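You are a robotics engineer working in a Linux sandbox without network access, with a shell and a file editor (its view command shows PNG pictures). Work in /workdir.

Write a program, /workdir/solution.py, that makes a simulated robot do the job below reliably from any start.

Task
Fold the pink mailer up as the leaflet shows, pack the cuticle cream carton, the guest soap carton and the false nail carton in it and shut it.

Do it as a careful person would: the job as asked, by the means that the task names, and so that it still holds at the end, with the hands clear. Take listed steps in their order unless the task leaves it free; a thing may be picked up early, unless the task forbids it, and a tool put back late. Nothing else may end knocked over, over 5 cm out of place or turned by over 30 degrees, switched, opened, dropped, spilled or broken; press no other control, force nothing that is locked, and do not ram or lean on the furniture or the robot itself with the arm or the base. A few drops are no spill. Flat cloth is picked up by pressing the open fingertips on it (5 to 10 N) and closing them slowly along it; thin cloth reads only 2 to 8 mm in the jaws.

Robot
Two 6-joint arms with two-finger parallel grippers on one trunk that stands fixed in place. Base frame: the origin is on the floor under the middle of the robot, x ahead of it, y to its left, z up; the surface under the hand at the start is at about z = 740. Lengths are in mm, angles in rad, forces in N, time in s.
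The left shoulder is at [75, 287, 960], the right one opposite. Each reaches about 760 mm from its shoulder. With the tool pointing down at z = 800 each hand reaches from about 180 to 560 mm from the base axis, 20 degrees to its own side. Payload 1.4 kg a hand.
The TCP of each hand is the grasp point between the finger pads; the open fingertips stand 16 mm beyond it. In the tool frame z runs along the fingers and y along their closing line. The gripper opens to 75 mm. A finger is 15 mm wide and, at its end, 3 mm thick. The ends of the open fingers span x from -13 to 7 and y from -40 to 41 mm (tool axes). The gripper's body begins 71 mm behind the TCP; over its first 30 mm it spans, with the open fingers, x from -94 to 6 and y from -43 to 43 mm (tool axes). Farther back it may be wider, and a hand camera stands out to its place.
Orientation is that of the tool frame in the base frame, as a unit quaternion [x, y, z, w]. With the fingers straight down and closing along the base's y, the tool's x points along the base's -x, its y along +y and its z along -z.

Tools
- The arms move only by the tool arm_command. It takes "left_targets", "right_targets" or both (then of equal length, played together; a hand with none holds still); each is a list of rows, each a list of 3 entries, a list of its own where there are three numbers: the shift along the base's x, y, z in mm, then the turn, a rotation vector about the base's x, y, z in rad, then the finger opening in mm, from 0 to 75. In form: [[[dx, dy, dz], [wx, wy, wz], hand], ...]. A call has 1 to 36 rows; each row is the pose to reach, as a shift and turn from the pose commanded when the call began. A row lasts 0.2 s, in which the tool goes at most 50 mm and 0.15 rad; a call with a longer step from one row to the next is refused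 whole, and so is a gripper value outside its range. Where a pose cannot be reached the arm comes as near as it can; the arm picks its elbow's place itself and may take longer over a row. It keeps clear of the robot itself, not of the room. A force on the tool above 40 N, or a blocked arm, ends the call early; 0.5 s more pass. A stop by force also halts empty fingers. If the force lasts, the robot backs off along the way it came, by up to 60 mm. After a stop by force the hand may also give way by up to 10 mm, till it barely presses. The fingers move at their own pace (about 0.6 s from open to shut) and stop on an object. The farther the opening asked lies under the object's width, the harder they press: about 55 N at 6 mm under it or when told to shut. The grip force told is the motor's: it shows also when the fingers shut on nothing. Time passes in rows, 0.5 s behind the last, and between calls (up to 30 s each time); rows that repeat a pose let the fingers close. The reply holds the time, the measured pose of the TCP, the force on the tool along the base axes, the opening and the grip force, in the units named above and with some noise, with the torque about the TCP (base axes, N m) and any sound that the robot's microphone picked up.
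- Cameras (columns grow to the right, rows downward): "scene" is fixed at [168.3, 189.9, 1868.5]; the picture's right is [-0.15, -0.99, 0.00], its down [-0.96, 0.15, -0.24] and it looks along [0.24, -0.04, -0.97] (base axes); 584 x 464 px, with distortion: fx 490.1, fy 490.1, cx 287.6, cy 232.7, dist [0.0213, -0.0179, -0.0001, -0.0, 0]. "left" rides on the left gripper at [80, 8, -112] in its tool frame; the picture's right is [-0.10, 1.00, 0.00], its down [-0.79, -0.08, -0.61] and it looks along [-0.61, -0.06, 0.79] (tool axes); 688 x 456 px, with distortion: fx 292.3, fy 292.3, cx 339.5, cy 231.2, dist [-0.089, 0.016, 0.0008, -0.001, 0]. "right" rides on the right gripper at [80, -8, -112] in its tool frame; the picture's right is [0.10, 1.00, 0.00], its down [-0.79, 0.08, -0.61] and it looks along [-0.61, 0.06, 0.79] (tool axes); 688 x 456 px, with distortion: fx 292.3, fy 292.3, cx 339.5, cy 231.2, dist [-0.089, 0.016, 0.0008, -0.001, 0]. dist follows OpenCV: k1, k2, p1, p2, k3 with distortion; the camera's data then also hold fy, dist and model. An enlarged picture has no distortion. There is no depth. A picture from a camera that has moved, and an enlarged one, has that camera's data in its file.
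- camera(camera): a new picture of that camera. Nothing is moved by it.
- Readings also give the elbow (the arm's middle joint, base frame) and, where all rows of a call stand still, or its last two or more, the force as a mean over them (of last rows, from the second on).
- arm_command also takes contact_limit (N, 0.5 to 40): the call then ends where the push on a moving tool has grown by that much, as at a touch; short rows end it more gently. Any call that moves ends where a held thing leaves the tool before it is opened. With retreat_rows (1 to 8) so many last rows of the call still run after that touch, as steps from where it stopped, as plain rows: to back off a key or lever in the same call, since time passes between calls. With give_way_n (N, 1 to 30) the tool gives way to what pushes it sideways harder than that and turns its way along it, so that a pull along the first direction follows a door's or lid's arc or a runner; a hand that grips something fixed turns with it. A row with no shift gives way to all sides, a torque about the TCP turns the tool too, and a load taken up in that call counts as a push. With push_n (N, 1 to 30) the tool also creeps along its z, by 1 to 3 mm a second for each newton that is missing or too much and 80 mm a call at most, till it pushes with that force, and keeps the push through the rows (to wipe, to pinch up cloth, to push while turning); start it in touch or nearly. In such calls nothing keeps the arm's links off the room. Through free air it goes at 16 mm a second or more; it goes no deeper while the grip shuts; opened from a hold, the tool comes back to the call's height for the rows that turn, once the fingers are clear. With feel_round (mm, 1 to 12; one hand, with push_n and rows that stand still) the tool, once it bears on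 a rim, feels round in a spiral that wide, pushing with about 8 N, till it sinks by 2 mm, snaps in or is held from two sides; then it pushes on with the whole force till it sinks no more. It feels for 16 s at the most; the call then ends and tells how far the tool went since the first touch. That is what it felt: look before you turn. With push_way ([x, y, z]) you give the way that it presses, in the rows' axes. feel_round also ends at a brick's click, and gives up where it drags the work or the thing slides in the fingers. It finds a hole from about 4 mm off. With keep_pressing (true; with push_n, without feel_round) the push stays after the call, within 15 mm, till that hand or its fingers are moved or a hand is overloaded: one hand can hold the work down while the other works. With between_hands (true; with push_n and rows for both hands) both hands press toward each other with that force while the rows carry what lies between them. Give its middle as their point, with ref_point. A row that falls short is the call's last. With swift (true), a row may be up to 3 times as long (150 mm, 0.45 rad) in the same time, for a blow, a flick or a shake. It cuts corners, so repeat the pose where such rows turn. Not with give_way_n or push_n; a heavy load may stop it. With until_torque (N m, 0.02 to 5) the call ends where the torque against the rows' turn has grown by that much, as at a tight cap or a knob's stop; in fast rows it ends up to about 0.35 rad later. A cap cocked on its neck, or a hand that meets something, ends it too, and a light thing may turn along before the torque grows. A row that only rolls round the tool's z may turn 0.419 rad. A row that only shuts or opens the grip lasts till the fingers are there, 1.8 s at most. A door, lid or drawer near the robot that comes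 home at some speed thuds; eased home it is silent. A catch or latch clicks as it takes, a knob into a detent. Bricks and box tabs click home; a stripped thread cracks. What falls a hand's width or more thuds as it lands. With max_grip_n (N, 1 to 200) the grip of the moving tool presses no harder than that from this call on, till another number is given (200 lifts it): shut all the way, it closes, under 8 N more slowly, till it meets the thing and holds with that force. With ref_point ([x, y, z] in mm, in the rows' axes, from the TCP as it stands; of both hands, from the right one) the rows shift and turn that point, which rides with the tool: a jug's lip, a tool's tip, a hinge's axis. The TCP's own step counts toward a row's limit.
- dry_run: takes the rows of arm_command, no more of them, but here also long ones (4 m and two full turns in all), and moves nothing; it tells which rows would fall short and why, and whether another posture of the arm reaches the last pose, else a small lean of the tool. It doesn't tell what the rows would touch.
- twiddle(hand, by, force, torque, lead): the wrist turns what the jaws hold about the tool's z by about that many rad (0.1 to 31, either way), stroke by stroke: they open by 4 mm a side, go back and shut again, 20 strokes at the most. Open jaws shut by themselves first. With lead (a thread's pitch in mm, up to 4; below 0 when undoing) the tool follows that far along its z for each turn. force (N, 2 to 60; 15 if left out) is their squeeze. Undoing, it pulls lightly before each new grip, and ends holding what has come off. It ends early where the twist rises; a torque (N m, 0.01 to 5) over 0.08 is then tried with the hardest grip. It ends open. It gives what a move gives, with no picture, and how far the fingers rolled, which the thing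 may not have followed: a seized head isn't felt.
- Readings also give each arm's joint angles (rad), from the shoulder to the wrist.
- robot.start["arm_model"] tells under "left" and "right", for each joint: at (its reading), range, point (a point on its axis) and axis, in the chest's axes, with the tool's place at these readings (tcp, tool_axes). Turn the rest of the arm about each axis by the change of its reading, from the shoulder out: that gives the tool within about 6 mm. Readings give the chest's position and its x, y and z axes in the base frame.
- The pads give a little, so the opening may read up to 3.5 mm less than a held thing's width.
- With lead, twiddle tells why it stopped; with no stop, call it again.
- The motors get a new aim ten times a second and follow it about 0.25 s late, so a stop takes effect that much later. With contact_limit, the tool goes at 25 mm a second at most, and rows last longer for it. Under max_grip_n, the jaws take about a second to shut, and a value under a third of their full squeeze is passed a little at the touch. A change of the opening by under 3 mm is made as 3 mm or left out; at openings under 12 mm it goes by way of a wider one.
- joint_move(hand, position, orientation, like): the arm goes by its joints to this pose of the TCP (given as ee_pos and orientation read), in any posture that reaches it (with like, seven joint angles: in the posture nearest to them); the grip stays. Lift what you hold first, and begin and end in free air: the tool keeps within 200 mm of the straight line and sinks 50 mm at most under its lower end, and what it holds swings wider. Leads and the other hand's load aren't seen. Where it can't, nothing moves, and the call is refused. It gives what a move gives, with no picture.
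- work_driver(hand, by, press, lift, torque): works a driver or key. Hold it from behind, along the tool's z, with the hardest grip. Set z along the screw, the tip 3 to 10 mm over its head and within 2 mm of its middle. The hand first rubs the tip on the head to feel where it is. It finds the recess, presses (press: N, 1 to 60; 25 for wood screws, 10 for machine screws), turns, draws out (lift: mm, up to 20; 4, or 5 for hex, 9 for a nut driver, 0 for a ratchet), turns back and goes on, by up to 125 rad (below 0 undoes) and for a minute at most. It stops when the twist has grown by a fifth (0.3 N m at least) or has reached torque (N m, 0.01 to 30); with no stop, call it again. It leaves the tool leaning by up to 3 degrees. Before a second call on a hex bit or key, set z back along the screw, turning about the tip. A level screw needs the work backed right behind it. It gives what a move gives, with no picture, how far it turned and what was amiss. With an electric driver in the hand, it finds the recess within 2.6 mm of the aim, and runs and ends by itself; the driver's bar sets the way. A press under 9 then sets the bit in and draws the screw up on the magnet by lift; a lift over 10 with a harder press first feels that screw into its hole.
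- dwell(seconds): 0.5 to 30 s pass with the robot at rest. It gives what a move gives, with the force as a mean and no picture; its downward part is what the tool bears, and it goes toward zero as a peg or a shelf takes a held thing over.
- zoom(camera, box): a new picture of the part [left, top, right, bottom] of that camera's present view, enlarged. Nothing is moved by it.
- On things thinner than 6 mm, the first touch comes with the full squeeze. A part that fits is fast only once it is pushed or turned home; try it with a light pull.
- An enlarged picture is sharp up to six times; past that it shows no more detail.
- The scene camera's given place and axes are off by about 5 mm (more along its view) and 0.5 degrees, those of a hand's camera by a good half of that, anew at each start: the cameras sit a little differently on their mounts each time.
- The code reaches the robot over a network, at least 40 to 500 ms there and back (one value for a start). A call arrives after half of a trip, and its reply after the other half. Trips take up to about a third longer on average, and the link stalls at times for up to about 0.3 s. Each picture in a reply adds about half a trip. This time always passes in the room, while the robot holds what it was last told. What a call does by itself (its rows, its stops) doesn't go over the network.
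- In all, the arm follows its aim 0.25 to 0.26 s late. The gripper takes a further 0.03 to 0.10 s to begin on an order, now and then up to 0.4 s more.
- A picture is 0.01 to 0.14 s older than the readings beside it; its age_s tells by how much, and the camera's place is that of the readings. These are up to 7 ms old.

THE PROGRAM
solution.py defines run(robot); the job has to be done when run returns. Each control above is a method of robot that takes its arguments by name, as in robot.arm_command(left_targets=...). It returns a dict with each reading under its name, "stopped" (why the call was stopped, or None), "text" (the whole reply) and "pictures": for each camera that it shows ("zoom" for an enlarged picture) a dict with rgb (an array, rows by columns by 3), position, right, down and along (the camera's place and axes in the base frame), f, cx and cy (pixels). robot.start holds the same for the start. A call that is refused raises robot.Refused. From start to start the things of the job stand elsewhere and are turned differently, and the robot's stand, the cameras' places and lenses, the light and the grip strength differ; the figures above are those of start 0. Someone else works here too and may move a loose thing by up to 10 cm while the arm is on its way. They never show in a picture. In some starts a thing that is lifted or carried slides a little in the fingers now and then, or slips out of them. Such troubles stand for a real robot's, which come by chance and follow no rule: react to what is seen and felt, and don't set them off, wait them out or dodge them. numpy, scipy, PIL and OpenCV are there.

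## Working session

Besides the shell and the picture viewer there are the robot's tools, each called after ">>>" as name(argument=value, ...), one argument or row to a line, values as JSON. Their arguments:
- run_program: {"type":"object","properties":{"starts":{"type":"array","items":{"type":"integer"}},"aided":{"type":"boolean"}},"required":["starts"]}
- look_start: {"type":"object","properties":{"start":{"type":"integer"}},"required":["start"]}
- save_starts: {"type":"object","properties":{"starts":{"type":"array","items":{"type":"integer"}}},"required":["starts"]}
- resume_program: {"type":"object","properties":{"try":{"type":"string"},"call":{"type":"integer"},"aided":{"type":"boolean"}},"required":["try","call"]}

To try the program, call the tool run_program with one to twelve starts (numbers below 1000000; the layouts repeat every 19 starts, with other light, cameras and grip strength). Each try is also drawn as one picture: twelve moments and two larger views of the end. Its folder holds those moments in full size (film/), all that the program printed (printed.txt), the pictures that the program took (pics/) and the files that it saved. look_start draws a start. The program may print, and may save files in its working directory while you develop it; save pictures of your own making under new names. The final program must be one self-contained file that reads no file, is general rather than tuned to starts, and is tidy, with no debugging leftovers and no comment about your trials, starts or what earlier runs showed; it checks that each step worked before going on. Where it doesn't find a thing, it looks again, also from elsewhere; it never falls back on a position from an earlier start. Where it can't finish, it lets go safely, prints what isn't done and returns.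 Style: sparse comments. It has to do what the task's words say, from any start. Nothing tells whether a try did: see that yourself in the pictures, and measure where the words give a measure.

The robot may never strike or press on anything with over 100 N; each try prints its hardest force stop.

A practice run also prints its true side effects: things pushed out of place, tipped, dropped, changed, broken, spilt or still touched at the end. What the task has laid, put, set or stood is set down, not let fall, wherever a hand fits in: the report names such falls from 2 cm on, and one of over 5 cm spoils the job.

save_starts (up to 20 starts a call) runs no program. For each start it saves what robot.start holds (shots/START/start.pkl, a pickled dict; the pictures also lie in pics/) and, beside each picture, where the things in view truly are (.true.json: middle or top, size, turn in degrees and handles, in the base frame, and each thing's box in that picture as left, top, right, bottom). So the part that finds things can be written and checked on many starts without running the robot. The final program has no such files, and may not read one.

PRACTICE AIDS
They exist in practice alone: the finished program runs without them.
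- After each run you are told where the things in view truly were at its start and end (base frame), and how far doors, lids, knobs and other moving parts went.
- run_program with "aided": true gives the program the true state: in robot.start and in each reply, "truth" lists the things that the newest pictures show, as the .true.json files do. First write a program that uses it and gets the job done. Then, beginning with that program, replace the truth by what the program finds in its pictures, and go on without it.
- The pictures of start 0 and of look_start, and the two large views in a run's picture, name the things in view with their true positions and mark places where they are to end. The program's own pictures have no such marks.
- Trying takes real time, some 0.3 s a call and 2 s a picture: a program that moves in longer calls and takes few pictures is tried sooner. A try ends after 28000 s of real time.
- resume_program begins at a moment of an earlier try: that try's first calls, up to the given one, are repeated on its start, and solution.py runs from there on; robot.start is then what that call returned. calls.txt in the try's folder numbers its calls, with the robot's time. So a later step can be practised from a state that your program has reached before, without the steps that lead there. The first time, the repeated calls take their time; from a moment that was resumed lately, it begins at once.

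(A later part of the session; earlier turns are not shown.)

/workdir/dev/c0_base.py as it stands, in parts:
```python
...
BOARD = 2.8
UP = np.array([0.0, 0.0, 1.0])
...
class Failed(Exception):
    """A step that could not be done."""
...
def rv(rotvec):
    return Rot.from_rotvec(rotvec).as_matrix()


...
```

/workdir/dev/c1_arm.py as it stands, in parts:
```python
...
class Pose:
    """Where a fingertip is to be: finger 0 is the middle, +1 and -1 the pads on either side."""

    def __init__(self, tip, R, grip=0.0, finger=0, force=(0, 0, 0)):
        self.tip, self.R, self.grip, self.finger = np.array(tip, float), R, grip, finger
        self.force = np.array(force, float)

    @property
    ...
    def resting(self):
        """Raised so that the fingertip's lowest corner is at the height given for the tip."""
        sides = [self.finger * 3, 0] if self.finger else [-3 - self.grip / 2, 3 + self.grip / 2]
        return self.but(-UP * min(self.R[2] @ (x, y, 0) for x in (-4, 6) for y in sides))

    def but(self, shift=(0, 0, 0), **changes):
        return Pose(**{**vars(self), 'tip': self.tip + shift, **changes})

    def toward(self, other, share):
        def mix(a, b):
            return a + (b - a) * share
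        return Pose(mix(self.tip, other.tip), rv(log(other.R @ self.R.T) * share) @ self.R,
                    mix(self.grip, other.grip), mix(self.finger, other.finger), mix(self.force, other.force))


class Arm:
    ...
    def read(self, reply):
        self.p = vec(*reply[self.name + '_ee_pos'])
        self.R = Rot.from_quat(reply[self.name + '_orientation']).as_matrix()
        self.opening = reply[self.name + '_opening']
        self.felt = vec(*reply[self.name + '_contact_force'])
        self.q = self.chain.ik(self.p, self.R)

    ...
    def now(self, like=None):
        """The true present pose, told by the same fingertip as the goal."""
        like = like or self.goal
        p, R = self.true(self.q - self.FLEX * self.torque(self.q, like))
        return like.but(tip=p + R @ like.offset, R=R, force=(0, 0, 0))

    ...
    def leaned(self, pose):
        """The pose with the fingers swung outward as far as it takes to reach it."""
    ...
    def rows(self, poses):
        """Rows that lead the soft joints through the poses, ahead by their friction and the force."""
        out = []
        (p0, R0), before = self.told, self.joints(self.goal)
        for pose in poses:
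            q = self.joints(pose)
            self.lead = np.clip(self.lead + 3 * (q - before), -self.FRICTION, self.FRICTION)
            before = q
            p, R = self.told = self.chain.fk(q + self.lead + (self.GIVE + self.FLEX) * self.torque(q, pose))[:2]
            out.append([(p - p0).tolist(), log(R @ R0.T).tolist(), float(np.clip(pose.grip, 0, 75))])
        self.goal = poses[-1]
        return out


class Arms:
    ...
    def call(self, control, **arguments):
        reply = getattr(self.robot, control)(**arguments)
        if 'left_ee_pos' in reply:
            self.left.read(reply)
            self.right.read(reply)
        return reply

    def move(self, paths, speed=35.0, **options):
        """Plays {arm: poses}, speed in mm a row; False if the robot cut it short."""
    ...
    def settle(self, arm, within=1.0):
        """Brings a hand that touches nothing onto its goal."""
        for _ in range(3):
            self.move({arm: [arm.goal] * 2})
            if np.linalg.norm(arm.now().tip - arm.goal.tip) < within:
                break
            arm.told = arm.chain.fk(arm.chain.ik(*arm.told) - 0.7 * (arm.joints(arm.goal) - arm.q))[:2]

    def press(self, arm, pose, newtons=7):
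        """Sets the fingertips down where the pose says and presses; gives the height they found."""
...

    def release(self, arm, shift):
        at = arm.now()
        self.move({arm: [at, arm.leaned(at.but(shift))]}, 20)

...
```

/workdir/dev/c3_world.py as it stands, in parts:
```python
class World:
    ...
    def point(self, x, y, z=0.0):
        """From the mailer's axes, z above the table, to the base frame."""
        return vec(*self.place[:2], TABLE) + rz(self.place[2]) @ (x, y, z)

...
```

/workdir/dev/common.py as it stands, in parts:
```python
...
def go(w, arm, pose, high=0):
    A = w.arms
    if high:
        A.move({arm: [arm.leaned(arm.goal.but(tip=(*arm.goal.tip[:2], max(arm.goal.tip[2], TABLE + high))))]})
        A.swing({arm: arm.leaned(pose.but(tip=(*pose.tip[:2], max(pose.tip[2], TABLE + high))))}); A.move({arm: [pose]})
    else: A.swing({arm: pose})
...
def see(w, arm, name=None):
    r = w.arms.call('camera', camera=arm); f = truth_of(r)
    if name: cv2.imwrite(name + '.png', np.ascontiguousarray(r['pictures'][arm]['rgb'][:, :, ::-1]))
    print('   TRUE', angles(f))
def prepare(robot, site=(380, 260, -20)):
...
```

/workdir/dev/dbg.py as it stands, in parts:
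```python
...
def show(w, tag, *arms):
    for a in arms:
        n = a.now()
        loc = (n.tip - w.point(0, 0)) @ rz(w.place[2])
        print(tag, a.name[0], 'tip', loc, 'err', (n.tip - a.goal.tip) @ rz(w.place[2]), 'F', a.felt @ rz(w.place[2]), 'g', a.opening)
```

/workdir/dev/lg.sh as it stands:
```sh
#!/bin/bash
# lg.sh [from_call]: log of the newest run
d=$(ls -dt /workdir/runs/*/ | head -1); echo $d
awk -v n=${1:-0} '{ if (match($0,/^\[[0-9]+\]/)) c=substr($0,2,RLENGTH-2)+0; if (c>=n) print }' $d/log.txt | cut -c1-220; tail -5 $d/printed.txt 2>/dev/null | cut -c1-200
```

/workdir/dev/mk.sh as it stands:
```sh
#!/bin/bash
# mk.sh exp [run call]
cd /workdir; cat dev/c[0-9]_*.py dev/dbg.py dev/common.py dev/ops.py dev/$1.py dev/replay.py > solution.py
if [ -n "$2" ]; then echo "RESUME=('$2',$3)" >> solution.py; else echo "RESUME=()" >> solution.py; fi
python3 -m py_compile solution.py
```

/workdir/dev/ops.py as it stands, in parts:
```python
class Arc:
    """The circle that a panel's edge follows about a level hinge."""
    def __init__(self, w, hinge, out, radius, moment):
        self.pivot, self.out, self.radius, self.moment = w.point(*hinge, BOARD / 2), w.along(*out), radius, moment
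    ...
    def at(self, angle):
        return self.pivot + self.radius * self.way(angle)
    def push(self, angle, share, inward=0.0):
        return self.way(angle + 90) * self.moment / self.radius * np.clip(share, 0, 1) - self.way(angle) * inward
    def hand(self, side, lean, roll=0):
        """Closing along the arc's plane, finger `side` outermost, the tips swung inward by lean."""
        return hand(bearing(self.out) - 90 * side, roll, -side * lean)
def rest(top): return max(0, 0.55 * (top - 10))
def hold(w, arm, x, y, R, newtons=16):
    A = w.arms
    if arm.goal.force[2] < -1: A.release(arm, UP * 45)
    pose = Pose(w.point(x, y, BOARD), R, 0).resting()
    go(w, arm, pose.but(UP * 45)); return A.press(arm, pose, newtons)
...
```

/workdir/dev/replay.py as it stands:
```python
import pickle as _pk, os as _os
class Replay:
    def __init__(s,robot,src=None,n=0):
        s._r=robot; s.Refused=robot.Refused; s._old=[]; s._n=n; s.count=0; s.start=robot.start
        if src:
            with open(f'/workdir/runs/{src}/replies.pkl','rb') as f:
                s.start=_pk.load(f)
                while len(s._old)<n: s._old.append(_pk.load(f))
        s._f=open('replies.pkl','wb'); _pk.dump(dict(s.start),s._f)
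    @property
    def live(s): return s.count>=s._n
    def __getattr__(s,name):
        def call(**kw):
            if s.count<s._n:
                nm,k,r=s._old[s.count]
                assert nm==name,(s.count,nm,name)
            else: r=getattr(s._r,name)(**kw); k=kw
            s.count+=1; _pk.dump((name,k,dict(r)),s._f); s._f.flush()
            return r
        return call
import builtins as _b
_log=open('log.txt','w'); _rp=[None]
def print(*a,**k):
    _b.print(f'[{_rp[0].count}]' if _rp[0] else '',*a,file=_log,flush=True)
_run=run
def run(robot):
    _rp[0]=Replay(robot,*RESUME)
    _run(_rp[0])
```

View /workdir/runs/032_start0/film.png

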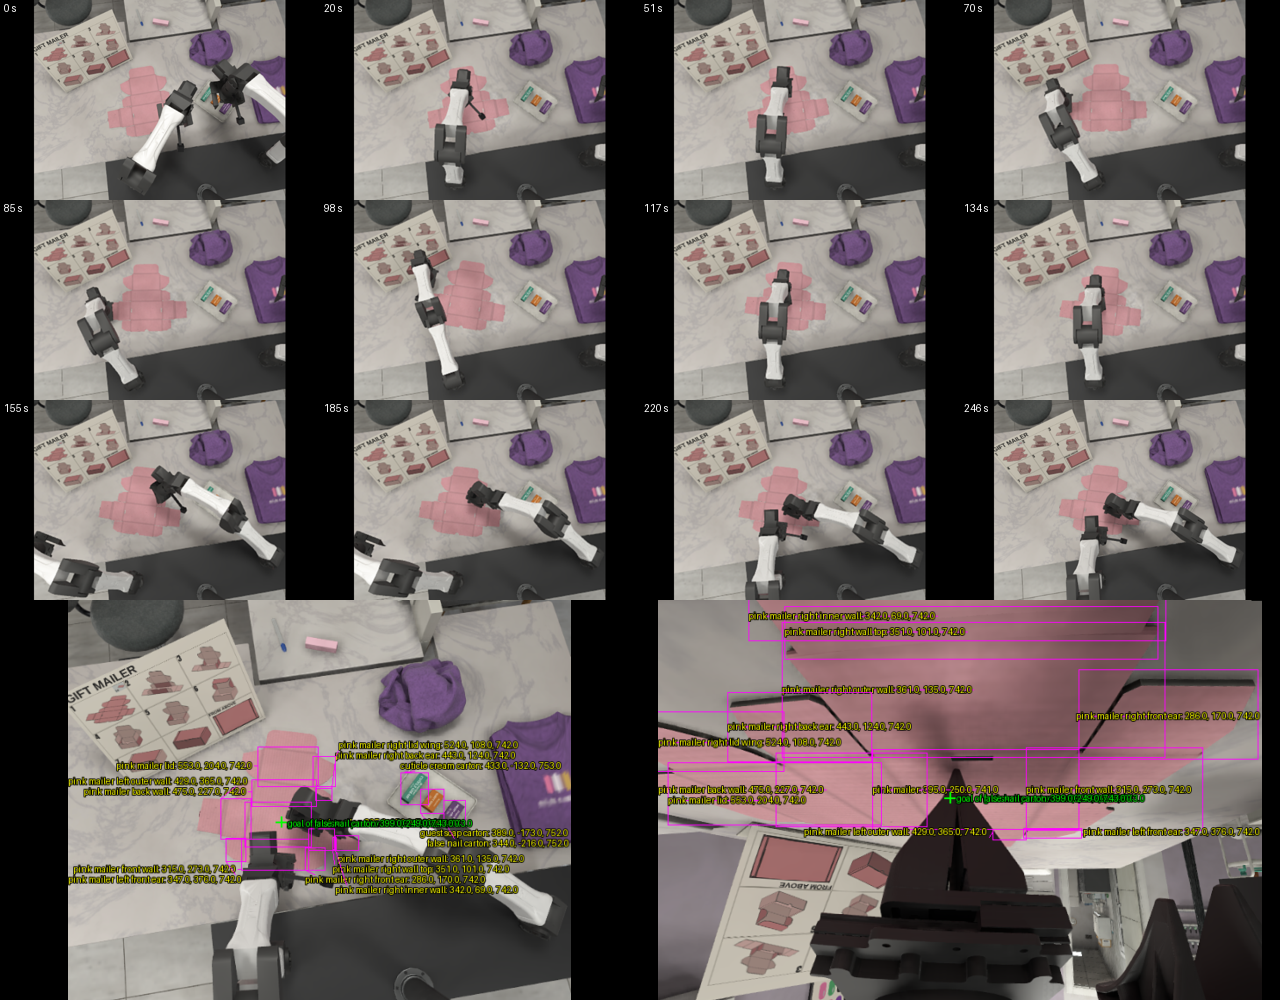

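```bash
cd /workdir; cat tmp/r2.py tmp/load.py; python3 tmp/r2.py 032_start0 117 127 left;  python3 tmp/r2.py 032_start0 140 149 left; cat dev/e13.py dev/e12.py
```

```text
import sys
exec(open('tmp/load.py').read())
f=open(f'runs/{sys.argv[1]}/replies.pkl','rb'); st=pickle.load(f); rs=[]
try:
    while 1: rs.append(pickle.load(f))
except EOFError: pass
s=sys.argv[4]
for i in range(int(sys.argv[2])-1,int(sys.argv[3])):
    nm,k,r=rs[i]
    if s+'_ee_pos' in r: print(i+1,nm[:3],np.array(r[s+'_ee_pos']),np.array(r[s+'_contact_force']),np.round(np.degrees(r[s+'_joint angles']),1), len(k.get(s+'_targets',[])), np.array(k[s+'_targets'][-1][0]) if s+'_targets' in k else '', r['stopped'] or '')
import glob
for _f in sorted(glob.glob('/workdir/dev/c[0-9]_*.py'))+['/workdir/dev/dbg.py']: exec(compile(open(_f).read(),_f,'exec'))
class Fake:
    def __init__(s,n=0): s.start=pickle.load(open(f'/workdir/shots/{n}/start.pkl','rb'))
    def camera(s,camera): return s.start
117 arm [224.1 604.8 951.5] [ 0.9  1.3 -0.5] [-60.7  25.8   0.   79.2  74.2  91.8  -1.3] 0  
118 arm [263.1 226.9 803.6] [ 2.1 -0.6 -1.1] [  7.3  -3.2   0.  153.4  20.4  88.9  80.1] 16 [  43.1 -379.6 -148.1] 
119 arm [260.7 226.3 772.3] [-0.4  1.2  1.1] [  7.5   5.4   0.  155.8  10.5  88.9  81.3] 1 [ -1.1   0.  -31.2] 
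120 arm [266.6 226.1 771.9] [0.6 0.5 1.6] [  7.4   5.6   0.  156.2   8.3  88.9  81.4] 2 [-0.5  0.1 -0.5] 
121 arm [265.7 225.6 770.9] [0.3 0.4 1.4] [  7.6   5.7   0.  156.5   7.7  88.9  81.4] 2 [-0.1  0.1 -1.4] 
122 arm [266.7 225.6 770.1] [-0.5  0.8  1.2] [  7.6   5.9   0.  156.6   7.2  88.9  81.4] 2 [ 0.6  0.4 -0.7] 
123 arm [262.5 229.2 758.3] [-2.6  0.5  1.5] [  7.5   9.2   0.  157.3   4.2  90.   81.1] 5 [ -4.8   5.2 -13.2] 
124 arm [261.8 228.9 757.6] [-1.9  3.4 19.1] [  7.5   9.4   0.  157.3   4.1  89.9  81. ] 1 [-0.  -0.  -2.5] 
125 arm [275.  225.4 760.4] [-6.8  2.3  2.8] [  8.   10.1   0.  155.4   4.   89.8  81.4] 5 [ 45.2 -10.8  14.1] 
126 arm [356.7 205.4 894.8] [-3.3  0.7 -1.2] [  9.9  -1.5   0.  127.7  37.7  90.5  84.3] 27 [ 48.3 -13.3 125.6] 
140 arm [261.8 229.8 800.8] [-0.7 -1.8  0.6] [  6.7  -3.4   0.  154.3  19.4  89.1  80.2] 4 [ -9.6  -0.9 -58.8] 
141 arm [256.6 228.1 767.7] [-0.1  1.2  1.3] [  7.4   5.8   0.  157.3   8.3  89.1  80.3] 1 [ -0.5  -0.7 -30.2] 
142 arm [264.  226.5 768.5] [ 2.   0.7 -2.3] [  7.5   5.8   0.  157.3   6.3  89.1  80.3] 2 [-0.1 -0.4 -0. ] 
143 arm [268.1 227.2 770.3] [-0.1 -0.4 -0.9] [  7.2   5.8   0.  156.7   6.5  89.   80.3] 2 [ 1.7 -0.1  1. ] 
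144 arm [268.3 226.2 770.4] [-2.2  0.   0.2] [  7.4   6.1   0.  156.2   7.3  89.   80.6] 2 [-1.1 -0.5 -0.3] 
145 arm [260.4 228.5 758.3] [-1.3  1.1  0.2] [  7.8   9.3   0.  157.    5.1  89.9  81.1] 5 [ -6.1   4.8 -13.5] 
146 arm [260.1 229.  757.5] [-3.3  5.2 26.4] [  7.7   9.7   0.  156.9   5.2  89.9  81.1] 1 [ 0.  -0.  -2.5] 
147 arm [279.4 225.9 761. ] [-11.2   5.1   0.3] [  7.9  10.2   0.  155.1   3.6  90.1  82.2] 7 [ 63.7 -14.4  21.8] 
148 arm [333.7 213.6 820.9] [-3.6  1.5 -1.4] [  9.    1.5   0.  146.   13.5  90.4  85.2] 12 [19.6 -3.1 48.6] 
def arc(w, panel, edge, inward, at, bends, push, lift):
    path = []
    for share in (0.01, 0.04, 0.12, 0.25, 0.4, 0.6, 0.8, 1):
        b = {k: (v * share if k in ('back', 'front') or k.startswith('outer') else v * min(1, share * 2.5)) for k, v in bends.items()}
        p = w.on(panel, *edge, **b)
        path.append(at.but(tip=p + lift, force=(w.on(panel, *np.add(edge, inward), **b) - p) * push))
    return path
def run(robot):
    A, w, L, R = prepare(robot, (305, 260, 0))
    hold = Pose(w.point(-10, -35, BOARD), w.hand(90, 30, -10), 0).resting()
    go(w, R, hold.but(UP * 40)); print('h', A.press(R, hold, 16)); show(w, 'hold', R)
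    edge = (270.5, -35); n = w.along(-1, 0)
    on = Pose(w.point(*edge) - n * 5, w.hand(90, 0, 4), 75, -1).resting()
    go(w, L, on.but(UP * 50)); A.move({L: [L.goal]}); w.doubt(4); print('fit', w.fit(w.view('left'))); L.goal = L.now()
    n = w.along(-1, 0); on = Pose(w.point(*edge) - n * 5, w.hand(90, 0, 4), 75, -1).resting()
    print('h', A.press(L, on)); show(w, 'on', L)
    lift = UP * (L.now().tip[2] - TABLE - BOARD / 2); push = 5
    at = L.goal.but(tip=w.on('flap', *edge) + lift, force=n * push)
    path = arc(w, 'flap', edge, (-1, 0), at, dict(back=40, lid=13, flap=4), push, lift)
    A.move({L: [at.but(force=n * 8 - UP * 3)] * 3}); show(w, 'edge', L)
    first = True
    for N, bs in ((4.5, [10] * 30), (3, range(6, 40, 2)), (4.5, range(10, 40, 2)), (6, range(12, 40, 2)), (8, range(12, 40, 2))):
        if not first:
            go(w, L, on.but(UP * 30)); A.press(L, on); A.move({L: [at.but(force=n * 8 - UP * 3)] * 3})
        first = False
        path = [at.but(force=n * 7 - UP * 1)] + [at.but(UP * dz, force=n * N) for dz in (0, 1, 2.5, 5, 9)]
        def pose(b):
            k = dict(back=b, lid=min(b, 17), flap=min(b / 3, 6)); p = w.on('flap', *edge, **k); ch = unit(w.point(51.5, -35, 1.4) - p)
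            return at.but(tip=p + lift, force=ch * N)
        A.move({L: path + [pose(b) for b in range(4, bs[0], 2)]}, 10); last = ''
        for i, b in enumerate(bs):
            A.move({L: [pose(b)] * (5 if len(bs) == 30 else 1)}, 10)
            f = angles(snap(w, 'left', None, [222, 170, 312, 230]))
            if TRUTH['lid']['now'] < 3: break
            last = f
        print(N, 'ended at', i, b, last)
        if TRUTH['lid']['now'] >= 3 and len(bs) != 30: break
        A.release(L, UP * 10 - n * 10)
    A.release(L, UP * 30); tell(w, 's3')
    A.release(R, UP * 40)
    hold = Pose(w.point(15, -190, BOARD), w.hand(90, 20, 0), 0).resting()
    go(w, R, hold.but(UP * 40)); print('h', A.press(R, hold, 16)); show(w, 'hold', R)
    def behind(b, load, lam=4, Y=0):
        k = dict(back=b, lid=12 * load, flap=5 * load); p = w.on('flap', 270.5, Y, -1.4, **k); ch = unit(w.point(51.5, Y, 1.4) - p)
        a = np.radians(max(90 - lam, b + 17 * load)); u = w.along(np.cos(a), 0, np.sin(a))
        t = np.cross(ch, w.along(0, -1, 0)); t *= np.sign(t @ w.along(-np.sin(np.radians(b)), 0, np.cos(np.radians(b))))
        return Pose(p - u * 25, w.hand(90, 0, lam), 75, -1, load * (t * 1.8 + ch * np.interp(b, (30, 70), (1.5, 0))))
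    p0 = behind(11, 0)
    go(w, L, L.leaned(p0.but(w.along(10, 0, 70)))); A.move({L: [p0.but(w.along(10, 0, 0))]}); A.settle(L)
    A.move({L: [p0.but(force=w.along(-2, 0, 0))] * 2}, 8); show(w, 'at', L)
    b0 = 11
    for top in (60, 90, 105, 115):
        path = [behind(b, min(1, (b - b0) / 17)) for b in np.arange(b0 + 3, top + 1, 3)]
        A.move({L: path}, 15); break
    def st(tag):
        zoomat(w, w.point(100, 0, 100), 150); print(tag, ' '.join('%.1f' % TRUTH[k]['now'] for k in ('back wall', 'lid', 'tuck flap')))
    st('top'); A.call('dwell', seconds=20); st('20s')
    for s in np.arange(0.2, 1.7, 0.2):
        A.move({L: [behind(60 - 24 * s, max(0, 1 - s / 1.4))]}, 15); st('down %.1f' % s)
        if TRUTH['lid']['now'] < 1.5: break
    b0 = TRUTH['back wall']['now']
    for b in np.arange(b0 + 5, 122, 10):
        A.move({L: [behind(b - 5, min(1, (b - 5 - b0) / 20)), behind(b, min(1, (b - b0) / 20))]}, 15); st('up %.0f' % b)
    tell(w, 't1'); top = b
    for s in np.arange(0.2, 2.5, 0.2):
        A.move({L: [behind(top - 24 * s, max(0, 1 - s / 1.6))]}, 15); st('down %.1f' % s)
        if TRUTH['lid']['now'] < 0.7: break
    A.move({L: [L.goal.but(w.along(12, 0, 0))]}); st('free'); A.call('dwell', seconds=30); st('30s'); tell(w, 't2')
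    def shut(b, r):
        k = dict(back=b, lid=7); p = w.on('lid', 51.5 + r, 0, -4.5, **k); a = np.radians(b + 7)
        return Pose(p, w.hand(90, 0, 5), 0, 0, w.along(-np.sin(a), 0, np.cos(a)) * 250 / r)
    p0 = shut(50, 195).but(force=(0, 0, 0)); up = L.leaned(L.goal.but(UP * 50, force=(0, 0, 0))); A.move({L: [up]}); A.move({L: [up.but(grip=0)] * 4}); A.move({L: [L.leaned(p0.but(w.along(10, 0, 70)))]})
    A.move({L: [shut(b, 190) for b in range(55, 121, 5)]}, 15); st('120')
    for top in (140, 160, 175):
        rr = lambda b: np.interp(b, (120, 150, 180), (190, 130, 112))
        A.move({L: [shut(b, rr(b)) for b in range(120, top + 1, 5)]}, 15); st('top %d' % top); show(w, 'top', L)
        if top == 175: tell(w, 't1')
        A.move({L: [shut(b, rr(b)) for b in range(top, 59, -5)]}, 20); st('back')
    tell(w, 't2')
def arc(w, panel, edge, inward, at, bends, push, lift):
    path = []
    for share in (0.01, 0.04, 0.12, 0.25, 0.4, 0.6, 0.8, 1):
        b = {k: (v * share if k in ('back', 'front') or k.startswith('outer') else v * min(1, share * 2.5)) for k, v in bends.items()}
        p = w.on(panel, *edge, **b)
        path.append(at.but(tip=p + lift, force=(w.on(panel, *np.add(edge, inward), **b) - p) * push))
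    return path
def run(robot):
    A, w, L, R = prepare(robot, (305, 260, 0))
    hold = Pose(w.point(-10, -35, BOARD), w.hand(90, 30, -10), 0).resting()
    go(w, R, hold.but(UP * 40)); print('h', A.press(R, hold, 16)); show(w, 'hold', R)
    edge = (270.5, -35); n = w.along(-1, 0)
    on = Pose(w.point(*edge) - n * 5, w.hand(90, 0, 4), 75, -1).resting()
    go(w, L, on.but(UP * 50)); A.move({L: [L.goal]}); w.doubt(4); print('fit', w.fit(w.view('left'))); L.goal = L.now()
    n = w.along(-1, 0); on = Pose(w.point(*edge) - n * 5, w.hand(90, 0, 4), 75, -1).resting()
    print('h', A.press(L, on)); show(w, 'on', L)
    lift = UP * (L.now().tip[2] - TABLE - BOARD / 2); push = 5
    at = L.goal.but(tip=w.on('flap', *edge) + lift, force=n * push)
    path = arc(w, 'flap', edge, (-1, 0), at, dict(back=40, lid=13, flap=4), push, lift)
    A.move({L: [at.but(force=n * 8 - UP * 3)] * 3}); show(w, 'edge', L)
    first = True
    for N, bs in ((4.5, [10] * 30), (3, range(6, 40, 2)), (4.5, range(10, 40, 2)), (6, range(12, 40, 2)), (8, range(12, 40, 2))):
        if not first:
            go(w, L, on.but(UP * 30)); A.press(L, on); A.move({L: [at.but(force=n * 8 - UP * 3)] * 3})
        first = False
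        path = [at.but(force=n * 7 - UP * 1)] + [at.but(UP * dz, force=n * N) for dz in (0, 1, 2.5, 5, 9)]
        def pose(b):
            k = dict(back=b, lid=min(b, 17), flap=min(b / 3, 6)); p = w.on('flap', *edge, **k); ch = unit(w.point(51.5, -35, 1.4) - p)
            return at.but(tip=p + lift, force=ch * N)
        A.move({L: path + [pose(b) for b in range(4, bs[0], 2)]}, 10); last = ''
        for i, b in enumerate(bs):
            A.move({L: [pose(b)] * (5 if len(bs) == 30 else 1)}, 10)
            f = angles(snap(w, 'left', None, [222, 170, 312, 230]))
            if TRUTH['lid']['now'] < 3: break
            last = f
        print(N, 'ended at', i, b, last)
        if TRUTH['lid']['now'] >= 3 and len(bs) != 30: break
        A.release(L, UP * 10 - n * 10)
    A.release(L, UP * 30); tell(w, 's3')
    A.release(R, UP * 40)
    hold = Pose(w.point(15, -190, BOARD), w.hand(90, 20, 0), 0).resting()
    go(w, R, hold.but(UP * 40)); print('h', A.press(R, hold, 16)); show(w, 'hold', R)
    def behind(b, load, lam=4, Y=0):
        k = dict(back=b, lid=12 * load, flap=5 * load); p = w.on('flap', 270.5, Y, -1.4, **k); ch = unit(w.point(51.5, Y, 1.4) - p)
        a = np.radians(max(90 - lam, b + 17 * load)); u = w.along(np.cos(a), 0, np.sin(a))
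        t = np.cross(ch, w.along(0, -1, 0)); t *= np.sign(t @ w.along(-np.sin(np.radians(b)), 0, np.cos(np.radians(b))))
        return Pose(p - u * 25, w.hand(90, 0, lam), 75, -1, load * (t * 1.8 + ch * np.interp(b, (30, 70), (1.5, 0))))
    p0 = behind(11, 0)
    go(w, L, L.leaned(p0.but(w.along(10, 0, 70)))); A.move({L: [p0.but(w.along(10, 0, 0))]}); A.settle(L)
    A.move({L: [p0.but(force=w.along(-2, 0, 0))] * 2}, 8); show(w, 'at', L)
    b0 = 11
    for top in (60, 90, 105, 115):
        path = [behind(b, min(1, (b - b0) / 17)) for b in np.arange(b0 + 3, top + 1, 3)]
        A.move({L: path}, 15); show(w, 'top', L); tell(w, f't{top}')
        A.move({L: [behind(top - 24 * s, 1 - s) for s in (0.25, 0.5, 0.75, 1)]}, 15)
        A.move({L: [L.goal.but(w.along(12, 0, 0))]}); tell(w); b0 = TRUTH['back wall']['now']
```

```bash
cd /workdir; cat > dev/e15.py <<'EOF'
def run(robot):
    A, w, L, R = prepare(robot, (385, 255, -15))
    print(hold(w, R, 75, -55, w.hand(80, 40, 0), 18))
    arc = Arc(w, (51.5, -55), (-1, 0), 165.1, 350); arm = L
    on = Pose(arc.at(0) + arc.out * 5 - UP * BOARD / 2, arc.hand(1, 10), 30, 1).resting()
    go(w, arm, on.but(UP * 40)); print(A.press(arm, on)); show(w, 'on', L); see(w, 'left', 'p0')
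    g = L.goal
    for i, (f, d) in enumerate(((0, 7), (3, 7), (6, 7), (8, 7), (8, 3), (8, 0), (8, -2), (8, -4))):
        A.move({L: [g.but(force=-arc.out * f - UP * d)] * 2}); show(w, f'f{f} d{d}', L); see(w, 'left', f'p{i+1}')
EOF
dev/mk.sh e15 032_start0 124
```

```text
(no output)
```

>>> resume_program(
  try="032_start0",
  call=124,
  aided=true,
)

```text
start 0: the program ran to its end; ended at 217 s after 17 calls; force stops 0; side effects: gift front is still touched; gift back is still touched; picture: runs/033_start0/film.png
truly, at the start (base frame, mm): pink mailer middle [381.0, 204.0, 741.0], turned -89.0 degrees; cuticle cream carton middle [433.0, -132.0, 753.0], turned 134.0 degrees; pink mailer top [385.0, 204.0, 743.0], turned -89.0 degrees; guest soap carton middle [389.0, -173.0, 752.0], turned 134.0 degrees; false nail carton middle [344.0, -216.0, 752.0], turned 134.0 degrees; gift tray middle [389.0, -173.0, 746.0], turned 134.0 degrees; pink mailer right front ear middle [301.0, 95.0, 741.0], turned to -0.0 degrees (shut 90.0, open 0.0); pink mailer right inner wall middle [384.0, 15.0, 741.0], turned to -0.0 degrees (shut 90.0, open 0.0); pink mailer front wall middle [299.0, 202.0, 741.0], turned to 0.0 degrees (shut 90.0, open 0.0); pink mailer right outer wall middle [383.0, 84.0, 741.0], turned to -0.0 degrees (shut 90.0, open 0.0); pink mailer right wall top middle [383.0, 49.0, 741.0], turned to -0.0 degrees (shut 90.0, open 0.0); pink mailer right back ear middle [464.0, 97.0, 741.0], turned to 0.0 degrees (shut 90.0, open 0.0); pink mailer left front ear middle [298.0, 310.0, 741.0], turned to -0.0 degrees (shut 90.0, open 0.0); pink mailer back wall middle [464.0, 205.0, 741.0], turned to -0.0 degrees (shut 90.0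, open 0.0); pink mailer left outer wall middle [379.0, 324.0, 741.0], turned to -0.0 degrees (shut 90.0, open 0.0); pink mailer left wall top middle [379.0, 358.0, 741.0], turned to -0.0 degrees (shut 90.0, open 0.0)
truly, at the end (base frame, mm): pink mailer middle [387.0, 251.0, 742.0], turned -106.0 degrees; cuticle cream carton middle [433.0, -132.0, 753.0], turned 134.0 degrees; pink mailer top [391.0, 250.0, 743.0], turned -106.0 degrees; guest soap carton middle [389.0, -173.0, 752.0], turned 134.0 degrees; pink mailer right back ear middle [435.0, 125.0, 742.0], turned to 0.1 degrees (shut 90.0, open 0.0); pink mailer right front ear middle [279.0, 170.0, 742.0], turned to 0.0 degrees (shut 90.0, open 0.0); pink mailer front wall middle [307.0, 274.0, 742.0], turned to 0.0 degrees (shut 90.0, open 0.0); pink mailer back wall middle [467.0, 228.0, 741.0], turned to 0.0 degrees (shut 90.0, open 0.0); pink mailer right outer wall middle [353.0, 136.0, 742.0], turned to 0.0 degrees (shut 90.0, open 0.0); pink mailer right lid wing middle [517.0, 109.0, 742.0], turned to 0.0 degrees (shut 90.0, open 0.0); pink mailer right wall top middle [344.0, 102.0, 742.0], turned to 0.0 degrees (shut 90.0, open 0.0); pink mailer lid middle [545.0, 205.0, 741.0], turned to 0.0 degrees (shut 90.0, open 0.0); pink mailer right inner wall middle [334.0, 70.0, 742.0], turned to 0.0 degrees (shut 90.0, open 0.0); pink mailer left front ear middle [338.0, 377.0, 742.0], turned to 0.0 degrees (shut 90.0, open 0.0); pink mailer left back ear middle [495.0, 332.0, 742.0], turned to 0.0 degrees (shut 90.0, open 0.0); pink mailer tuck flap middle [619.0, 184.0, 742.0], turned to -0.0 degrees (shut 90.0, open 0.0)
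truly, parts that move: pink mailer right front ear turns from 90 (shut) to 0 (open) degrees: -0 at the start, -0 to -0 on the way, 0 at the end; pink mailer right inner wall turns from 90 (shut) to 0 (open) degrees: -0 at the start, -0 to -0 on the way, 0 at the end; pink mailer front wall turns from 90 (shut) to 0 (open) degrees: 0 at the start, 0 to 0 on the way, 0 at the end; pink mailer right outer wall turns from 90 (shut) to 0 (open) degrees: -0 at the start, -0 to -0 on the way, 0 at the end; pink mailer right wall top turns from 90 (shut) to 0 (open) degrees: -0 at the start, -0 to -0 on the way, 0 at the end; pink mailer right back ear turns from 90 (shut) to 0 (open) degrees: 0 at the start, 0 to 0.1 on the way, 0.1 at the end; pink mailer left front ear turns from 90 (shut) to 0 (open) degrees: -0 at the start, -0 to -0 on the way, 0 at the end; pink mailer back wall turns from 90 (shut) to 0 (open) degrees: -0 at the start, -0 to -0 on the way, 0 at the end
```

```bash
cd /workdir; dev/lg.sh 110; cat dev/mont.py; python3 - <<'EOF'
import cv2,glob,numpy as np,os
d=sorted(glob.glob('runs/*/'),key=os.path.getmtime)[-1]
ims=[cv2.resize(cv2.imread(f'{d}p{i}.png')[150:260,240:400],None,fx=2.5,fy=2.5,interpolation=cv2.INTER_CUBIC) for i in range(9)]
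cv2.imwrite('tmp/a.png',np.vstack([np.hstack(ims[i:i+3]) for i in (0,3,6)]))
EOF
```

```text
/workdir/runs/033_start0/
[117] -4.763934171269852
[124] -1.6040838992072395
[124] on l tip [-123.5  -53.4   -1.1] err [-4.9  1.6  0.9] F [-2.8  2.7 19.1] g 30.0
[125]    TRUE [386.0, 251.0, 742.0] yaw -16.0 tilt 0 | 
[126] f0 d7 l tip [-123.6  -53.3   -1.1] err [-5.   1.7  0.9] F [-1.9  3.4 19.3] g 30.0
[127]    TRUE [386.0, 251.0, 742.0] yaw -16.0 tilt 0 | 
[128] f3 d7 l tip [-123.3  -53.4   -1.5] err [-4.7  1.6  0.5] F [-7.   6.3 26.5] g 30.0
[129]    TRUE [386.0, 251.0, 742.0] yaw -16.0 tilt 0 | 
[130] f6 d7 l tip [-123.3  -53.6   -1.4] err [-4.7  1.4  0.6] F [-5.5  5.9 21.5] g 30.4
[131]    TRUE [386.0, 251.0, 742.0] yaw -16.0 tilt 0 | 
[132] f8 d7 l tip [-122.7  -53.6   -1.3] err [-4.1  1.4  0.7] F [-10.7   2.1  18.6] g 30.4
[133]    TRUE [386.0, 251.0, 742.0] yaw -16.0 tilt 0 | 
[134] f8 d3 l tip [-123.   -53.8   -1.4] err [-4.4  1.2  0.5] F [-11.2   3.2  20.8] g 30.8
[135]    TRUE [386.0, 251.0, 742.0] yaw -16.0 tilt 0 | 
[136] f8 d0 l tip [-123.1  -54.    -1.3] err [-4.5  1.   0.7] F [-11.1   5.6  15.9] g 30.8
[137]    TRUE [386.0, 251.0, 742.0] yaw -16.0 tilt 0 | 
[138] f8 d-2 l tip [-123.3  -53.9   -1.2] err [-4.7  1.1  0.8] F [-6.5  2.6 10.8] g 30.8
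[139]    TRUE [386.0, 251.0, 742.0] yaw -16.0 tilt 0 | 
[140] f8 d-4 l tip [-112.6  -54.5    0.3] err [6.  0.5 2.3] F [-7.3  0.5  1.7] g 30.4
[141]    TRUE [387.0, 251.0, 742.0] yaw -16.0 tilt 0 | 
import sys,cv2,numpy as np,glob,os
# usage: mont.py dir cols width names...
d=sys.argv[1]; cols=int(sys.argv[2]); W=int(sys.argv[3]); fs=[]
for n in sys.argv[4:]: fs+=sorted(glob.glob(os.path.join(d,n+'.png')))
ims=[]
for f in fs:
    im=cv2.imread(f); H=int(W*0.73); k=min(W/im.shape[1],H/im.shape[0]); im=cv2.resize(im,None,fx=k,fy=k,interpolation=cv2.INTER_AREA if k<1 else cv2.INTER_CUBIC)
    o=np.zeros((H,W,3),np.uint8); o[:im.shape[0],:im.shape[1]]=im[:H,:W]; cv2.putText(o,os.path.basename(f)[:-4],(4,16),0,0.55,(0,255,0),2); ims.append(o)
while len(ims)%cols: ims.append(ims[0]*0)
cv2.imwrite('/workdir/tmp/a.png',np.vstack([np.hstack(ims[i:i+cols]) for i in range(0,len(ims),cols)]))
```

View /workdir/tmp/a.png

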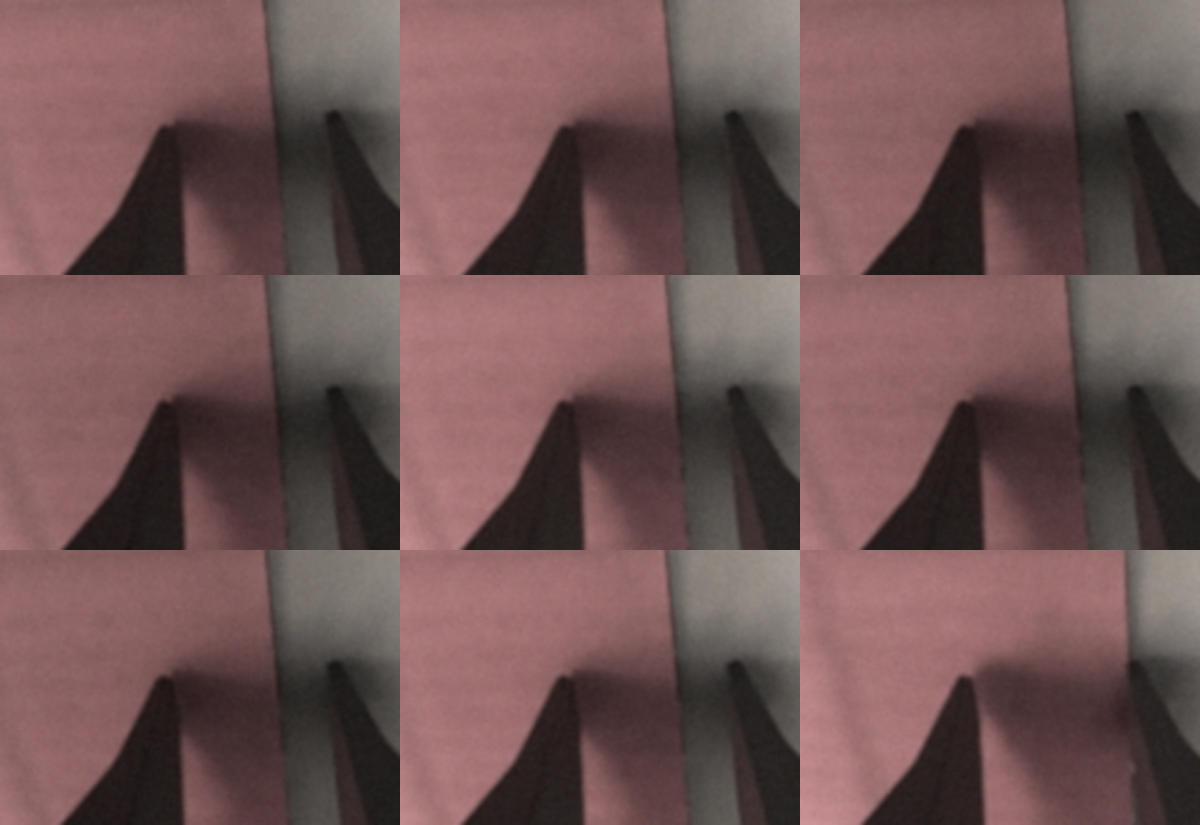

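```bash
cd /workdir
python3 - <<'EOF'
import re
s=open('dev/c1_arm.py').read()
s=s.replace('''    def __init__(self, tip, R, grip=0.0, finger=0, force=(0, 0, 0)):
        self.tip, self.R, self.grip, self.finger = np.array(tip, float), R, grip, finger
        self.force = np.array(force, float)
''','''    def __init__(self, tip, R, grip=0.0, finger=0, force=(0, 0, 0), squeeze=0.0):
        self.tip, self.R, self.grip, self.finger = np.array(tip, float), R, grip, finger
        self.force, self.squeeze = np.array(force, float), squeeze
''')
s=s.replace('''mix(self.finger, other.finger), mix(self.force, other.force))''','''mix(self.finger, other.finger), mix(self.force, other.force),
                    other.squeeze)''')
s=s.replace("float(np.clip(pose.grip, 0, 75))","float(np.clip(pose.grip - pose.squeeze, 0, 75))")
s=s.replace('''    def release(self, arm, shift):''','''    def land(self, arm, pose, newtons):
        """Sets the fingertips down where the pose says and presses; gives the height they found."""
        self.move({arm: [pose.but(UP * 8)]})
        self.settle(arm)
        free = arm.felt[2]
        self.move({arm: [pose.but(UP * 2), pose]}, 3)
        for _ in range(8):
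            if arm.felt[2] > max(free, 0) + 5:
                break
            self.move({arm: [arm.goal.but(-UP * 1.5)]})
        else:
            raise Failed(f'the {arm.name} hand finds nothing to press on')
        tip = arm.now(pose.but(force=-UP * arm.felt[2])).tip
        self.move({arm: [pose.but(tip=tip, force=-UP * newtons)]})
        return tip[2] - pose.tip[2]

    def release(self, arm, shift):''')
open('dev/c1_arm.py','w').write(s)
EOF
cat >> dev/ops.py <<'EOF'
def peel(w, arm, arc, side, top, inset=4, squeeze=9, roll=0):
    A = w.arms
    def pose(a, grip, **k):
        return Pose(base, rv(np.cross(arc.out, UP) * np.radians(a)) @ arc.hand(side, 3, roll), grip, -side, **k).resting()
    base = arc.pivot - arc.out * inset + UP * BOARD / 2
    on = pose(0, 75)
    go(w, arm, on.but(UP * 40)); print('land', A.land(arm, on, 15)); show(w, 'landed', arm)
    base = base + arm.goal.tip - on.tip; d = (arc.pivot - base) @ arc.out
    A.move({arm: [pose(0, arc.radius + d, force=-UP * 15, squeeze=6)] * 7}, max_grip_n=squeeze); show(w, 'shut', arm); see(w, arm.name, 'shut')
    def turned(a):
        span = arc.at(a) - (arc.pivot - arc.out * d)
        return pose(np.degrees(np.arctan2(span[2], span @ arc.out)), np.linalg.norm(span), force=-UP * 15 + arc.push(a, a / 14), squeeze=6)
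    for a0, a1 in ((0, 10), (10, 30), (30, top)):
        A.move({arm: [turned(a) for a in np.linspace(a0, a1, 6)[1:]]}, 8); show(w, 'peeled', arm); see(w, arm.name, 'peel%d' % a1)
    A.move({arm: [turned(a) for a in np.linspace(top, rest(top), 4)[1:]]}, 8)
    A.move({arm: [arm.goal.but(grip=75, squeeze=0, force=-UP * 5)] * 3}, max_grip_n=200)
    A.release(arm, -arm.goal.R[:, 2] * 40); see(w, arm.name, 'free')
EOF
cat > dev/e16.py <<'EOF'
def run(robot):
    A, w, L, R = prepare(robot, (385, 255, -15))
    go(w, R, R.leaned(Pose(w.point(0, -200, 120), w.hand(80, 30), 0)))
    peel(w, L, Arc(w, (-51.5, -45), (-1, 0), 62.1, 350), 1, 55)
EOF
dev/mk.sh e16 032_start0 109
```

```text
(no output)
```

>>> resume_program(
  try="032_start0",
  call=109,
  aided=true,
)

```text
start 0: the program crashed; ended at 203 s after 15 calls; force stops 0; side effects: gift is still touched; picture: runs/034_start0/film.png
truly, at the start (base frame, mm): pink mailer middle [381.0, 204.0, 741.0], turned -89.0 degrees; cuticle cream carton middle [433.0, -132.0, 753.0], turned 134.0 degrees; pink mailer top [385.0, 204.0, 743.0], turned -89.0 degrees; guest soap carton middle [389.0, -173.0, 752.0], turned 134.0 degrees; false nail carton middle [344.0, -216.0, 752.0], turned 134.0 degrees; gift tray middle [389.0, -173.0, 746.0], turned 134.0 degrees; pink mailer right front ear middle [301.0, 95.0, 741.0], turned to -0.0 degrees (shut 90.0, open 0.0); pink mailer right inner wall middle [384.0, 15.0, 741.0], turned to -0.0 degrees (shut 90.0, open 0.0); pink mailer front wall middle [299.0, 202.0, 741.0], turned to 0.0 degrees (shut 90.0, open 0.0); pink mailer right outer wall middle [383.0, 84.0, 741.0], turned to -0.0 degrees (shut 90.0, open 0.0); pink mailer right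 wall top middle [383.0, 49.0, 741.0], turned to -0.0 degrees (shut 90.0, open 0.0); pink mailer right back ear middle [464.0, 97.0, 741.0], turned to 0.0 degrees (shut 90.0, open 0.0); pink mailer left front ear middle [298.0, 310.0, 741.0], turned to -0.0 degrees (shut 90.0, open 0.0); pink mailer back wall middle [464.0, 205.0, 741.0], turned to -0.0 degrees (shut 90.0, open 0.0); pink mailer left outer wall middle [379.0, 324.0, 741.0], turned to -0.0 degrees (shut 90.0, open 0.0); pink mailer left wall top middle [379.0, 358.0, 741.0], turned to -0.0 degrees (shut 90.0, open 0.0)
truly, at the end (base frame, mm): pink mailer middle [393.0, 249.0, 742.0], turned -107.0 degrees; cuticle cream carton middle [433.0, -132.0, 753.0], turned 134.0 degrees; pink mailer top [397.0, 247.0, 743.0], turned -107.0 degrees; guest soap carton middle [389.0, -173.0, 752.0], turned 134.0 degrees; false nail carton middle [344.0, -216.0, 752.0], turned 134.0 degrees; pink mailer front wall middle [314.0, 272.0, 742.0], turned to 0.1 degrees (shut 90.0, open 0.0); pink mailer right front ear middle [285.0, 169.0, 742.0], turned to 0.0 degrees (shut 90.0, open 0.0); pink mailer right outer wall middle [359.0, 134.0, 742.0], turned to 0.0 degrees (shut 90.0, open 0.0); pink mailer right wall top middle [349.0, 100.0, 742.0], turned to 0.0 degrees (shut 90.0, open 0.0); pink mailer right inner wall middle [340.0, 68.0, 742.0], turned to 0.0 degrees (shut 90.0, open 0.0); pink mailer left front ear middle [346.0, 375.0, 742.0], turned to 0.0 degrees (shut 90.0, open 0.0); pink mailer back wall middle [473.0, 225.0, 742.0], turned to -0.0 degrees (shut 90.0, open 0.0); pink mailer right back ear middle [441.0, 122.0, 742.0], turned to 0.0 degrees (shut 90.0, open 0.0); pink mailer left outer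 wall middle [427.0, 364.0, 742.0], turned to 0.1 degrees (shut 90.0, open 0.0); pink mailer left wall top middle [437.0, 397.0, 742.0], turned to -0.0 degrees (shut 90.0, open 0.0); pink mailer left back ear middle [502.0, 329.0, 742.0], turned to 0.0 degrees (shut 90.0, open 0.0)
truly, parts that move: pink mailer right front ear turns from 90 (shut) to 0 (open) degrees: -0 at the start, -0 to -0 on the way, 0 at the end; pink mailer right inner wall turns from 90 (shut) to 0 (open) degrees: -0 at the start, -0 to -0 on the way, 0 at the end; pink mailer front wall turns from 90 (shut) to 0 (open) degrees: 0 at the start, 0 to 9 on the way, 0.1 at the end; pink mailer right outer wall turns from 90 (shut) to 0 (open) degrees: -0 at the start, -0 to -0 on the way, 0 at the end; pink mailer right wall top turns from 90 (shut) to 0 (open) degrees: -0 at the start, -0 to -0 on the way, 0 at the end; pink mailer right back ear turns from 90 (shut) to 0 (open) degrees: 0 at the start, 0 to 0 on the way, 0 at the end; pink mailer left front ear turns from 90 (shut) to 0 (open) degrees: -0 at the start, -0 to -0 on the way, 0 at the end; pink mailer back wall turns from 90 (shut) to 0 (open) degrees: -0 at the start, -0 to -0 on the way, -0 at the end
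Traceback (most recent call last):
  File "solution.py", line 851, in run
    _run(_rp[0])
    ~~~~^^^^^^^^
  File "solution.py", line 823, in run
    peel(w, L, Arc(w, (-51.5, -45), (-1, 0), 62.1, 350), 1, 55)
    ~~~~^^^^^^^^^^^^^^^^^^^^^^^^^^^^^^^^^^^^^^^^^^^^^^^^^^^^^^^
  File "solution.py", line 816, in peel
    A.move({arm: [turned(a) for a in np.linspace(a0, a1, 6)[1:]]}, 8); show(w, 'peeled', arm); see(w, arm.name, 'peel%d' % a1)
    ~~~~~~^^^^^^^^^^^^^^^^^^^^^^^^^^^^^^^^^^^^^^^^^^^^^^^^^^^^^^^^^^^
  File "solution.py", line 254, in move
    raise Failed(f'the {arm.name} hand cannot reach {pose.tip.round()}')
<run_path>.Failed: the left hand cannot reach [323. 219. 745.]
```

```bash
cd /workdir; dev/lg.sh 110; python3 dev/mont.py $(ls -dt runs/*/ | head -1) 3 400 shut 'peel*' free
```

```text
/workdir/runs/034_start0/
[118] land 0.06206958418067643
[118] landed l tip [-53.6 -46.5   1.6] err [-4.1  0.1 -1.3] F [ 4.2  0.9 13.8] g 74.5
[119] shut l tip [-54.6 -46.    1.4] err [-5.   0.6 -1.5] F [-0.4  1.5 19.2] g 59.7
[120]    TRUE [384.0, 250.0, 742.0] yaw -16.0 tilt 0 | 
[121] peeled l tip [-52.7 -45.3   2. ] err [-3.2  1.3 -1.2] F [-2.9 -1.   5.8] g 59.7
[122]    TRUE [385.0, 250.0, 741.0] yaw -16.0 tilt 0 | front=9.0
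[123] peeled l tip [-42.9 -43.7   1.6] err [ 6.6  2.9 -2.6] F [-3.9 -0.4  6.1] g 58.1
[124]    TRUE [393.0, 249.0, 742.0] yaw -17.0 tilt 0 | 
    A.move({arm: [turned(a) for a in np.linspace(a0, a1, 6)[1:]]}, 8); show(w, 'peeled', arm); see(w, arm.name, 'peel%d' % a1)
    ~~~~~~^^^^^^^^^^^^^^^^^^^^^^^^^^^^^^^^^^^^^^^^^^^^^^^^^^^^^^^^^^^
  File "solution.py", line 254, in move
    raise Failed(f'the {arm.name} hand cannot reach {pose.tip.round()}')
<run_path>.Failed: the left hand cannot reach [323. 219. 745.]
```

View /workdir/tmp/a.png

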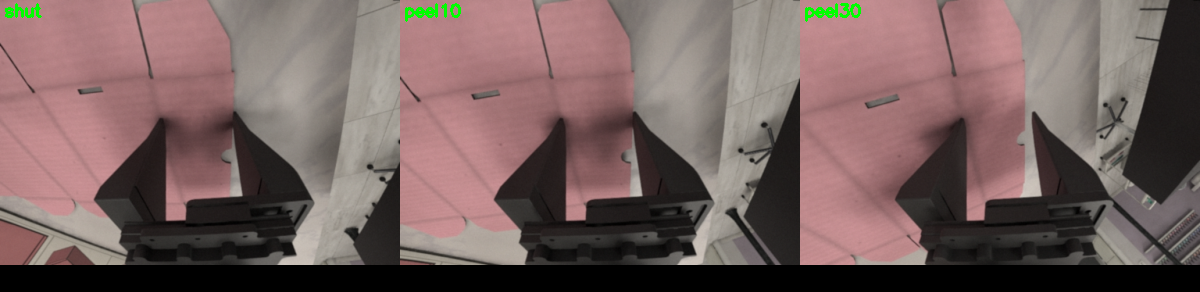

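```bash
cd /workdir; python3 - <<'EOF'
s=open('dev/ops.py').read()
s=s[:s.index('def peel')]
s+='''def peel(w, arm, arc, side, top, inset=6, squeeze=9, roll=0):
    A = w.arms
    def pose(a, grip, **k):
        return Pose(base, rv(np.cross(arc.out, UP) * np.radians(a)) @ arc.hand(side, 3, roll), grip, -side, **k).resting()
    base = arc.pivot - arc.out * inset + UP * BOARD / 2
    on = pose(0, 75)
    go(w, arm, on.but(UP * 40)); print('land', A.land(arm, on, 15)); show(w, 'landed', arm); see(w, arm.name, 'a_land')
    base = base + arm.goal.tip - on.tip
    push = dict(push_n=18, push_way=[0, 0, -1])
    A.move({arm: [pose(0, arc.radius + inset, force=-UP * 15, squeeze=16)] * 7}, max_grip_n=squeeze, **push); show(w, 'shut', arm); print(A.reply['text']); see(w, arm.name, 'b_shut')
    def turned(a):
        return pose(a, arc.radius + inset, force=-UP * 15, squeeze=16)
    for a0, a1 in ((0, 10), (10, 20), (20, top)):
        A.move({arm: [turned(a) for a in np.linspace(a0, a1, 6)[1:]]}, 8, **push); show(w, 'peeled', arm); see(w, arm.name, 'peel%d' % a1)
    A.move({arm: [turned(a) for a in np.linspace(top, rest(top), 4)[1:]]}, 8, **push)
    A.move({arm: [arm.goal.but(grip=75, squeeze=0, force=-UP * 5)] * 3}, max_grip_n=200)
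    A.release(arm, -arm.goal.R[:, 2] * 40); see(w, arm.name, 'z_free')
'''
open('dev/ops.py','w').write(s)
s=open('dev/c1_arm.py').read()
s=s.replace("        reply = getattr(self.robot, control)(**arguments)\n","        reply = self.reply = getattr(self.robot, control)(**arguments)\n")
open('dev/c1_arm.py','w').write(s)
EOF
sed -i 's/350), 1, 55)/350), 1, 33)/' dev/e16.py; dev/mk.sh e16 032_start0 109
cat > dev/pv.sh <<'EOF'
#!/bin/bash
# pv.sh from_call cols width globs: log + montage of newest run
cd /workdir; dev/lg.sh $1; shift; python3 dev/mont.py $(ls -dt runs/*/ | head -1) "$@"
EOF
chmod +x dev/pv.sh
```

```text
(no output)
```

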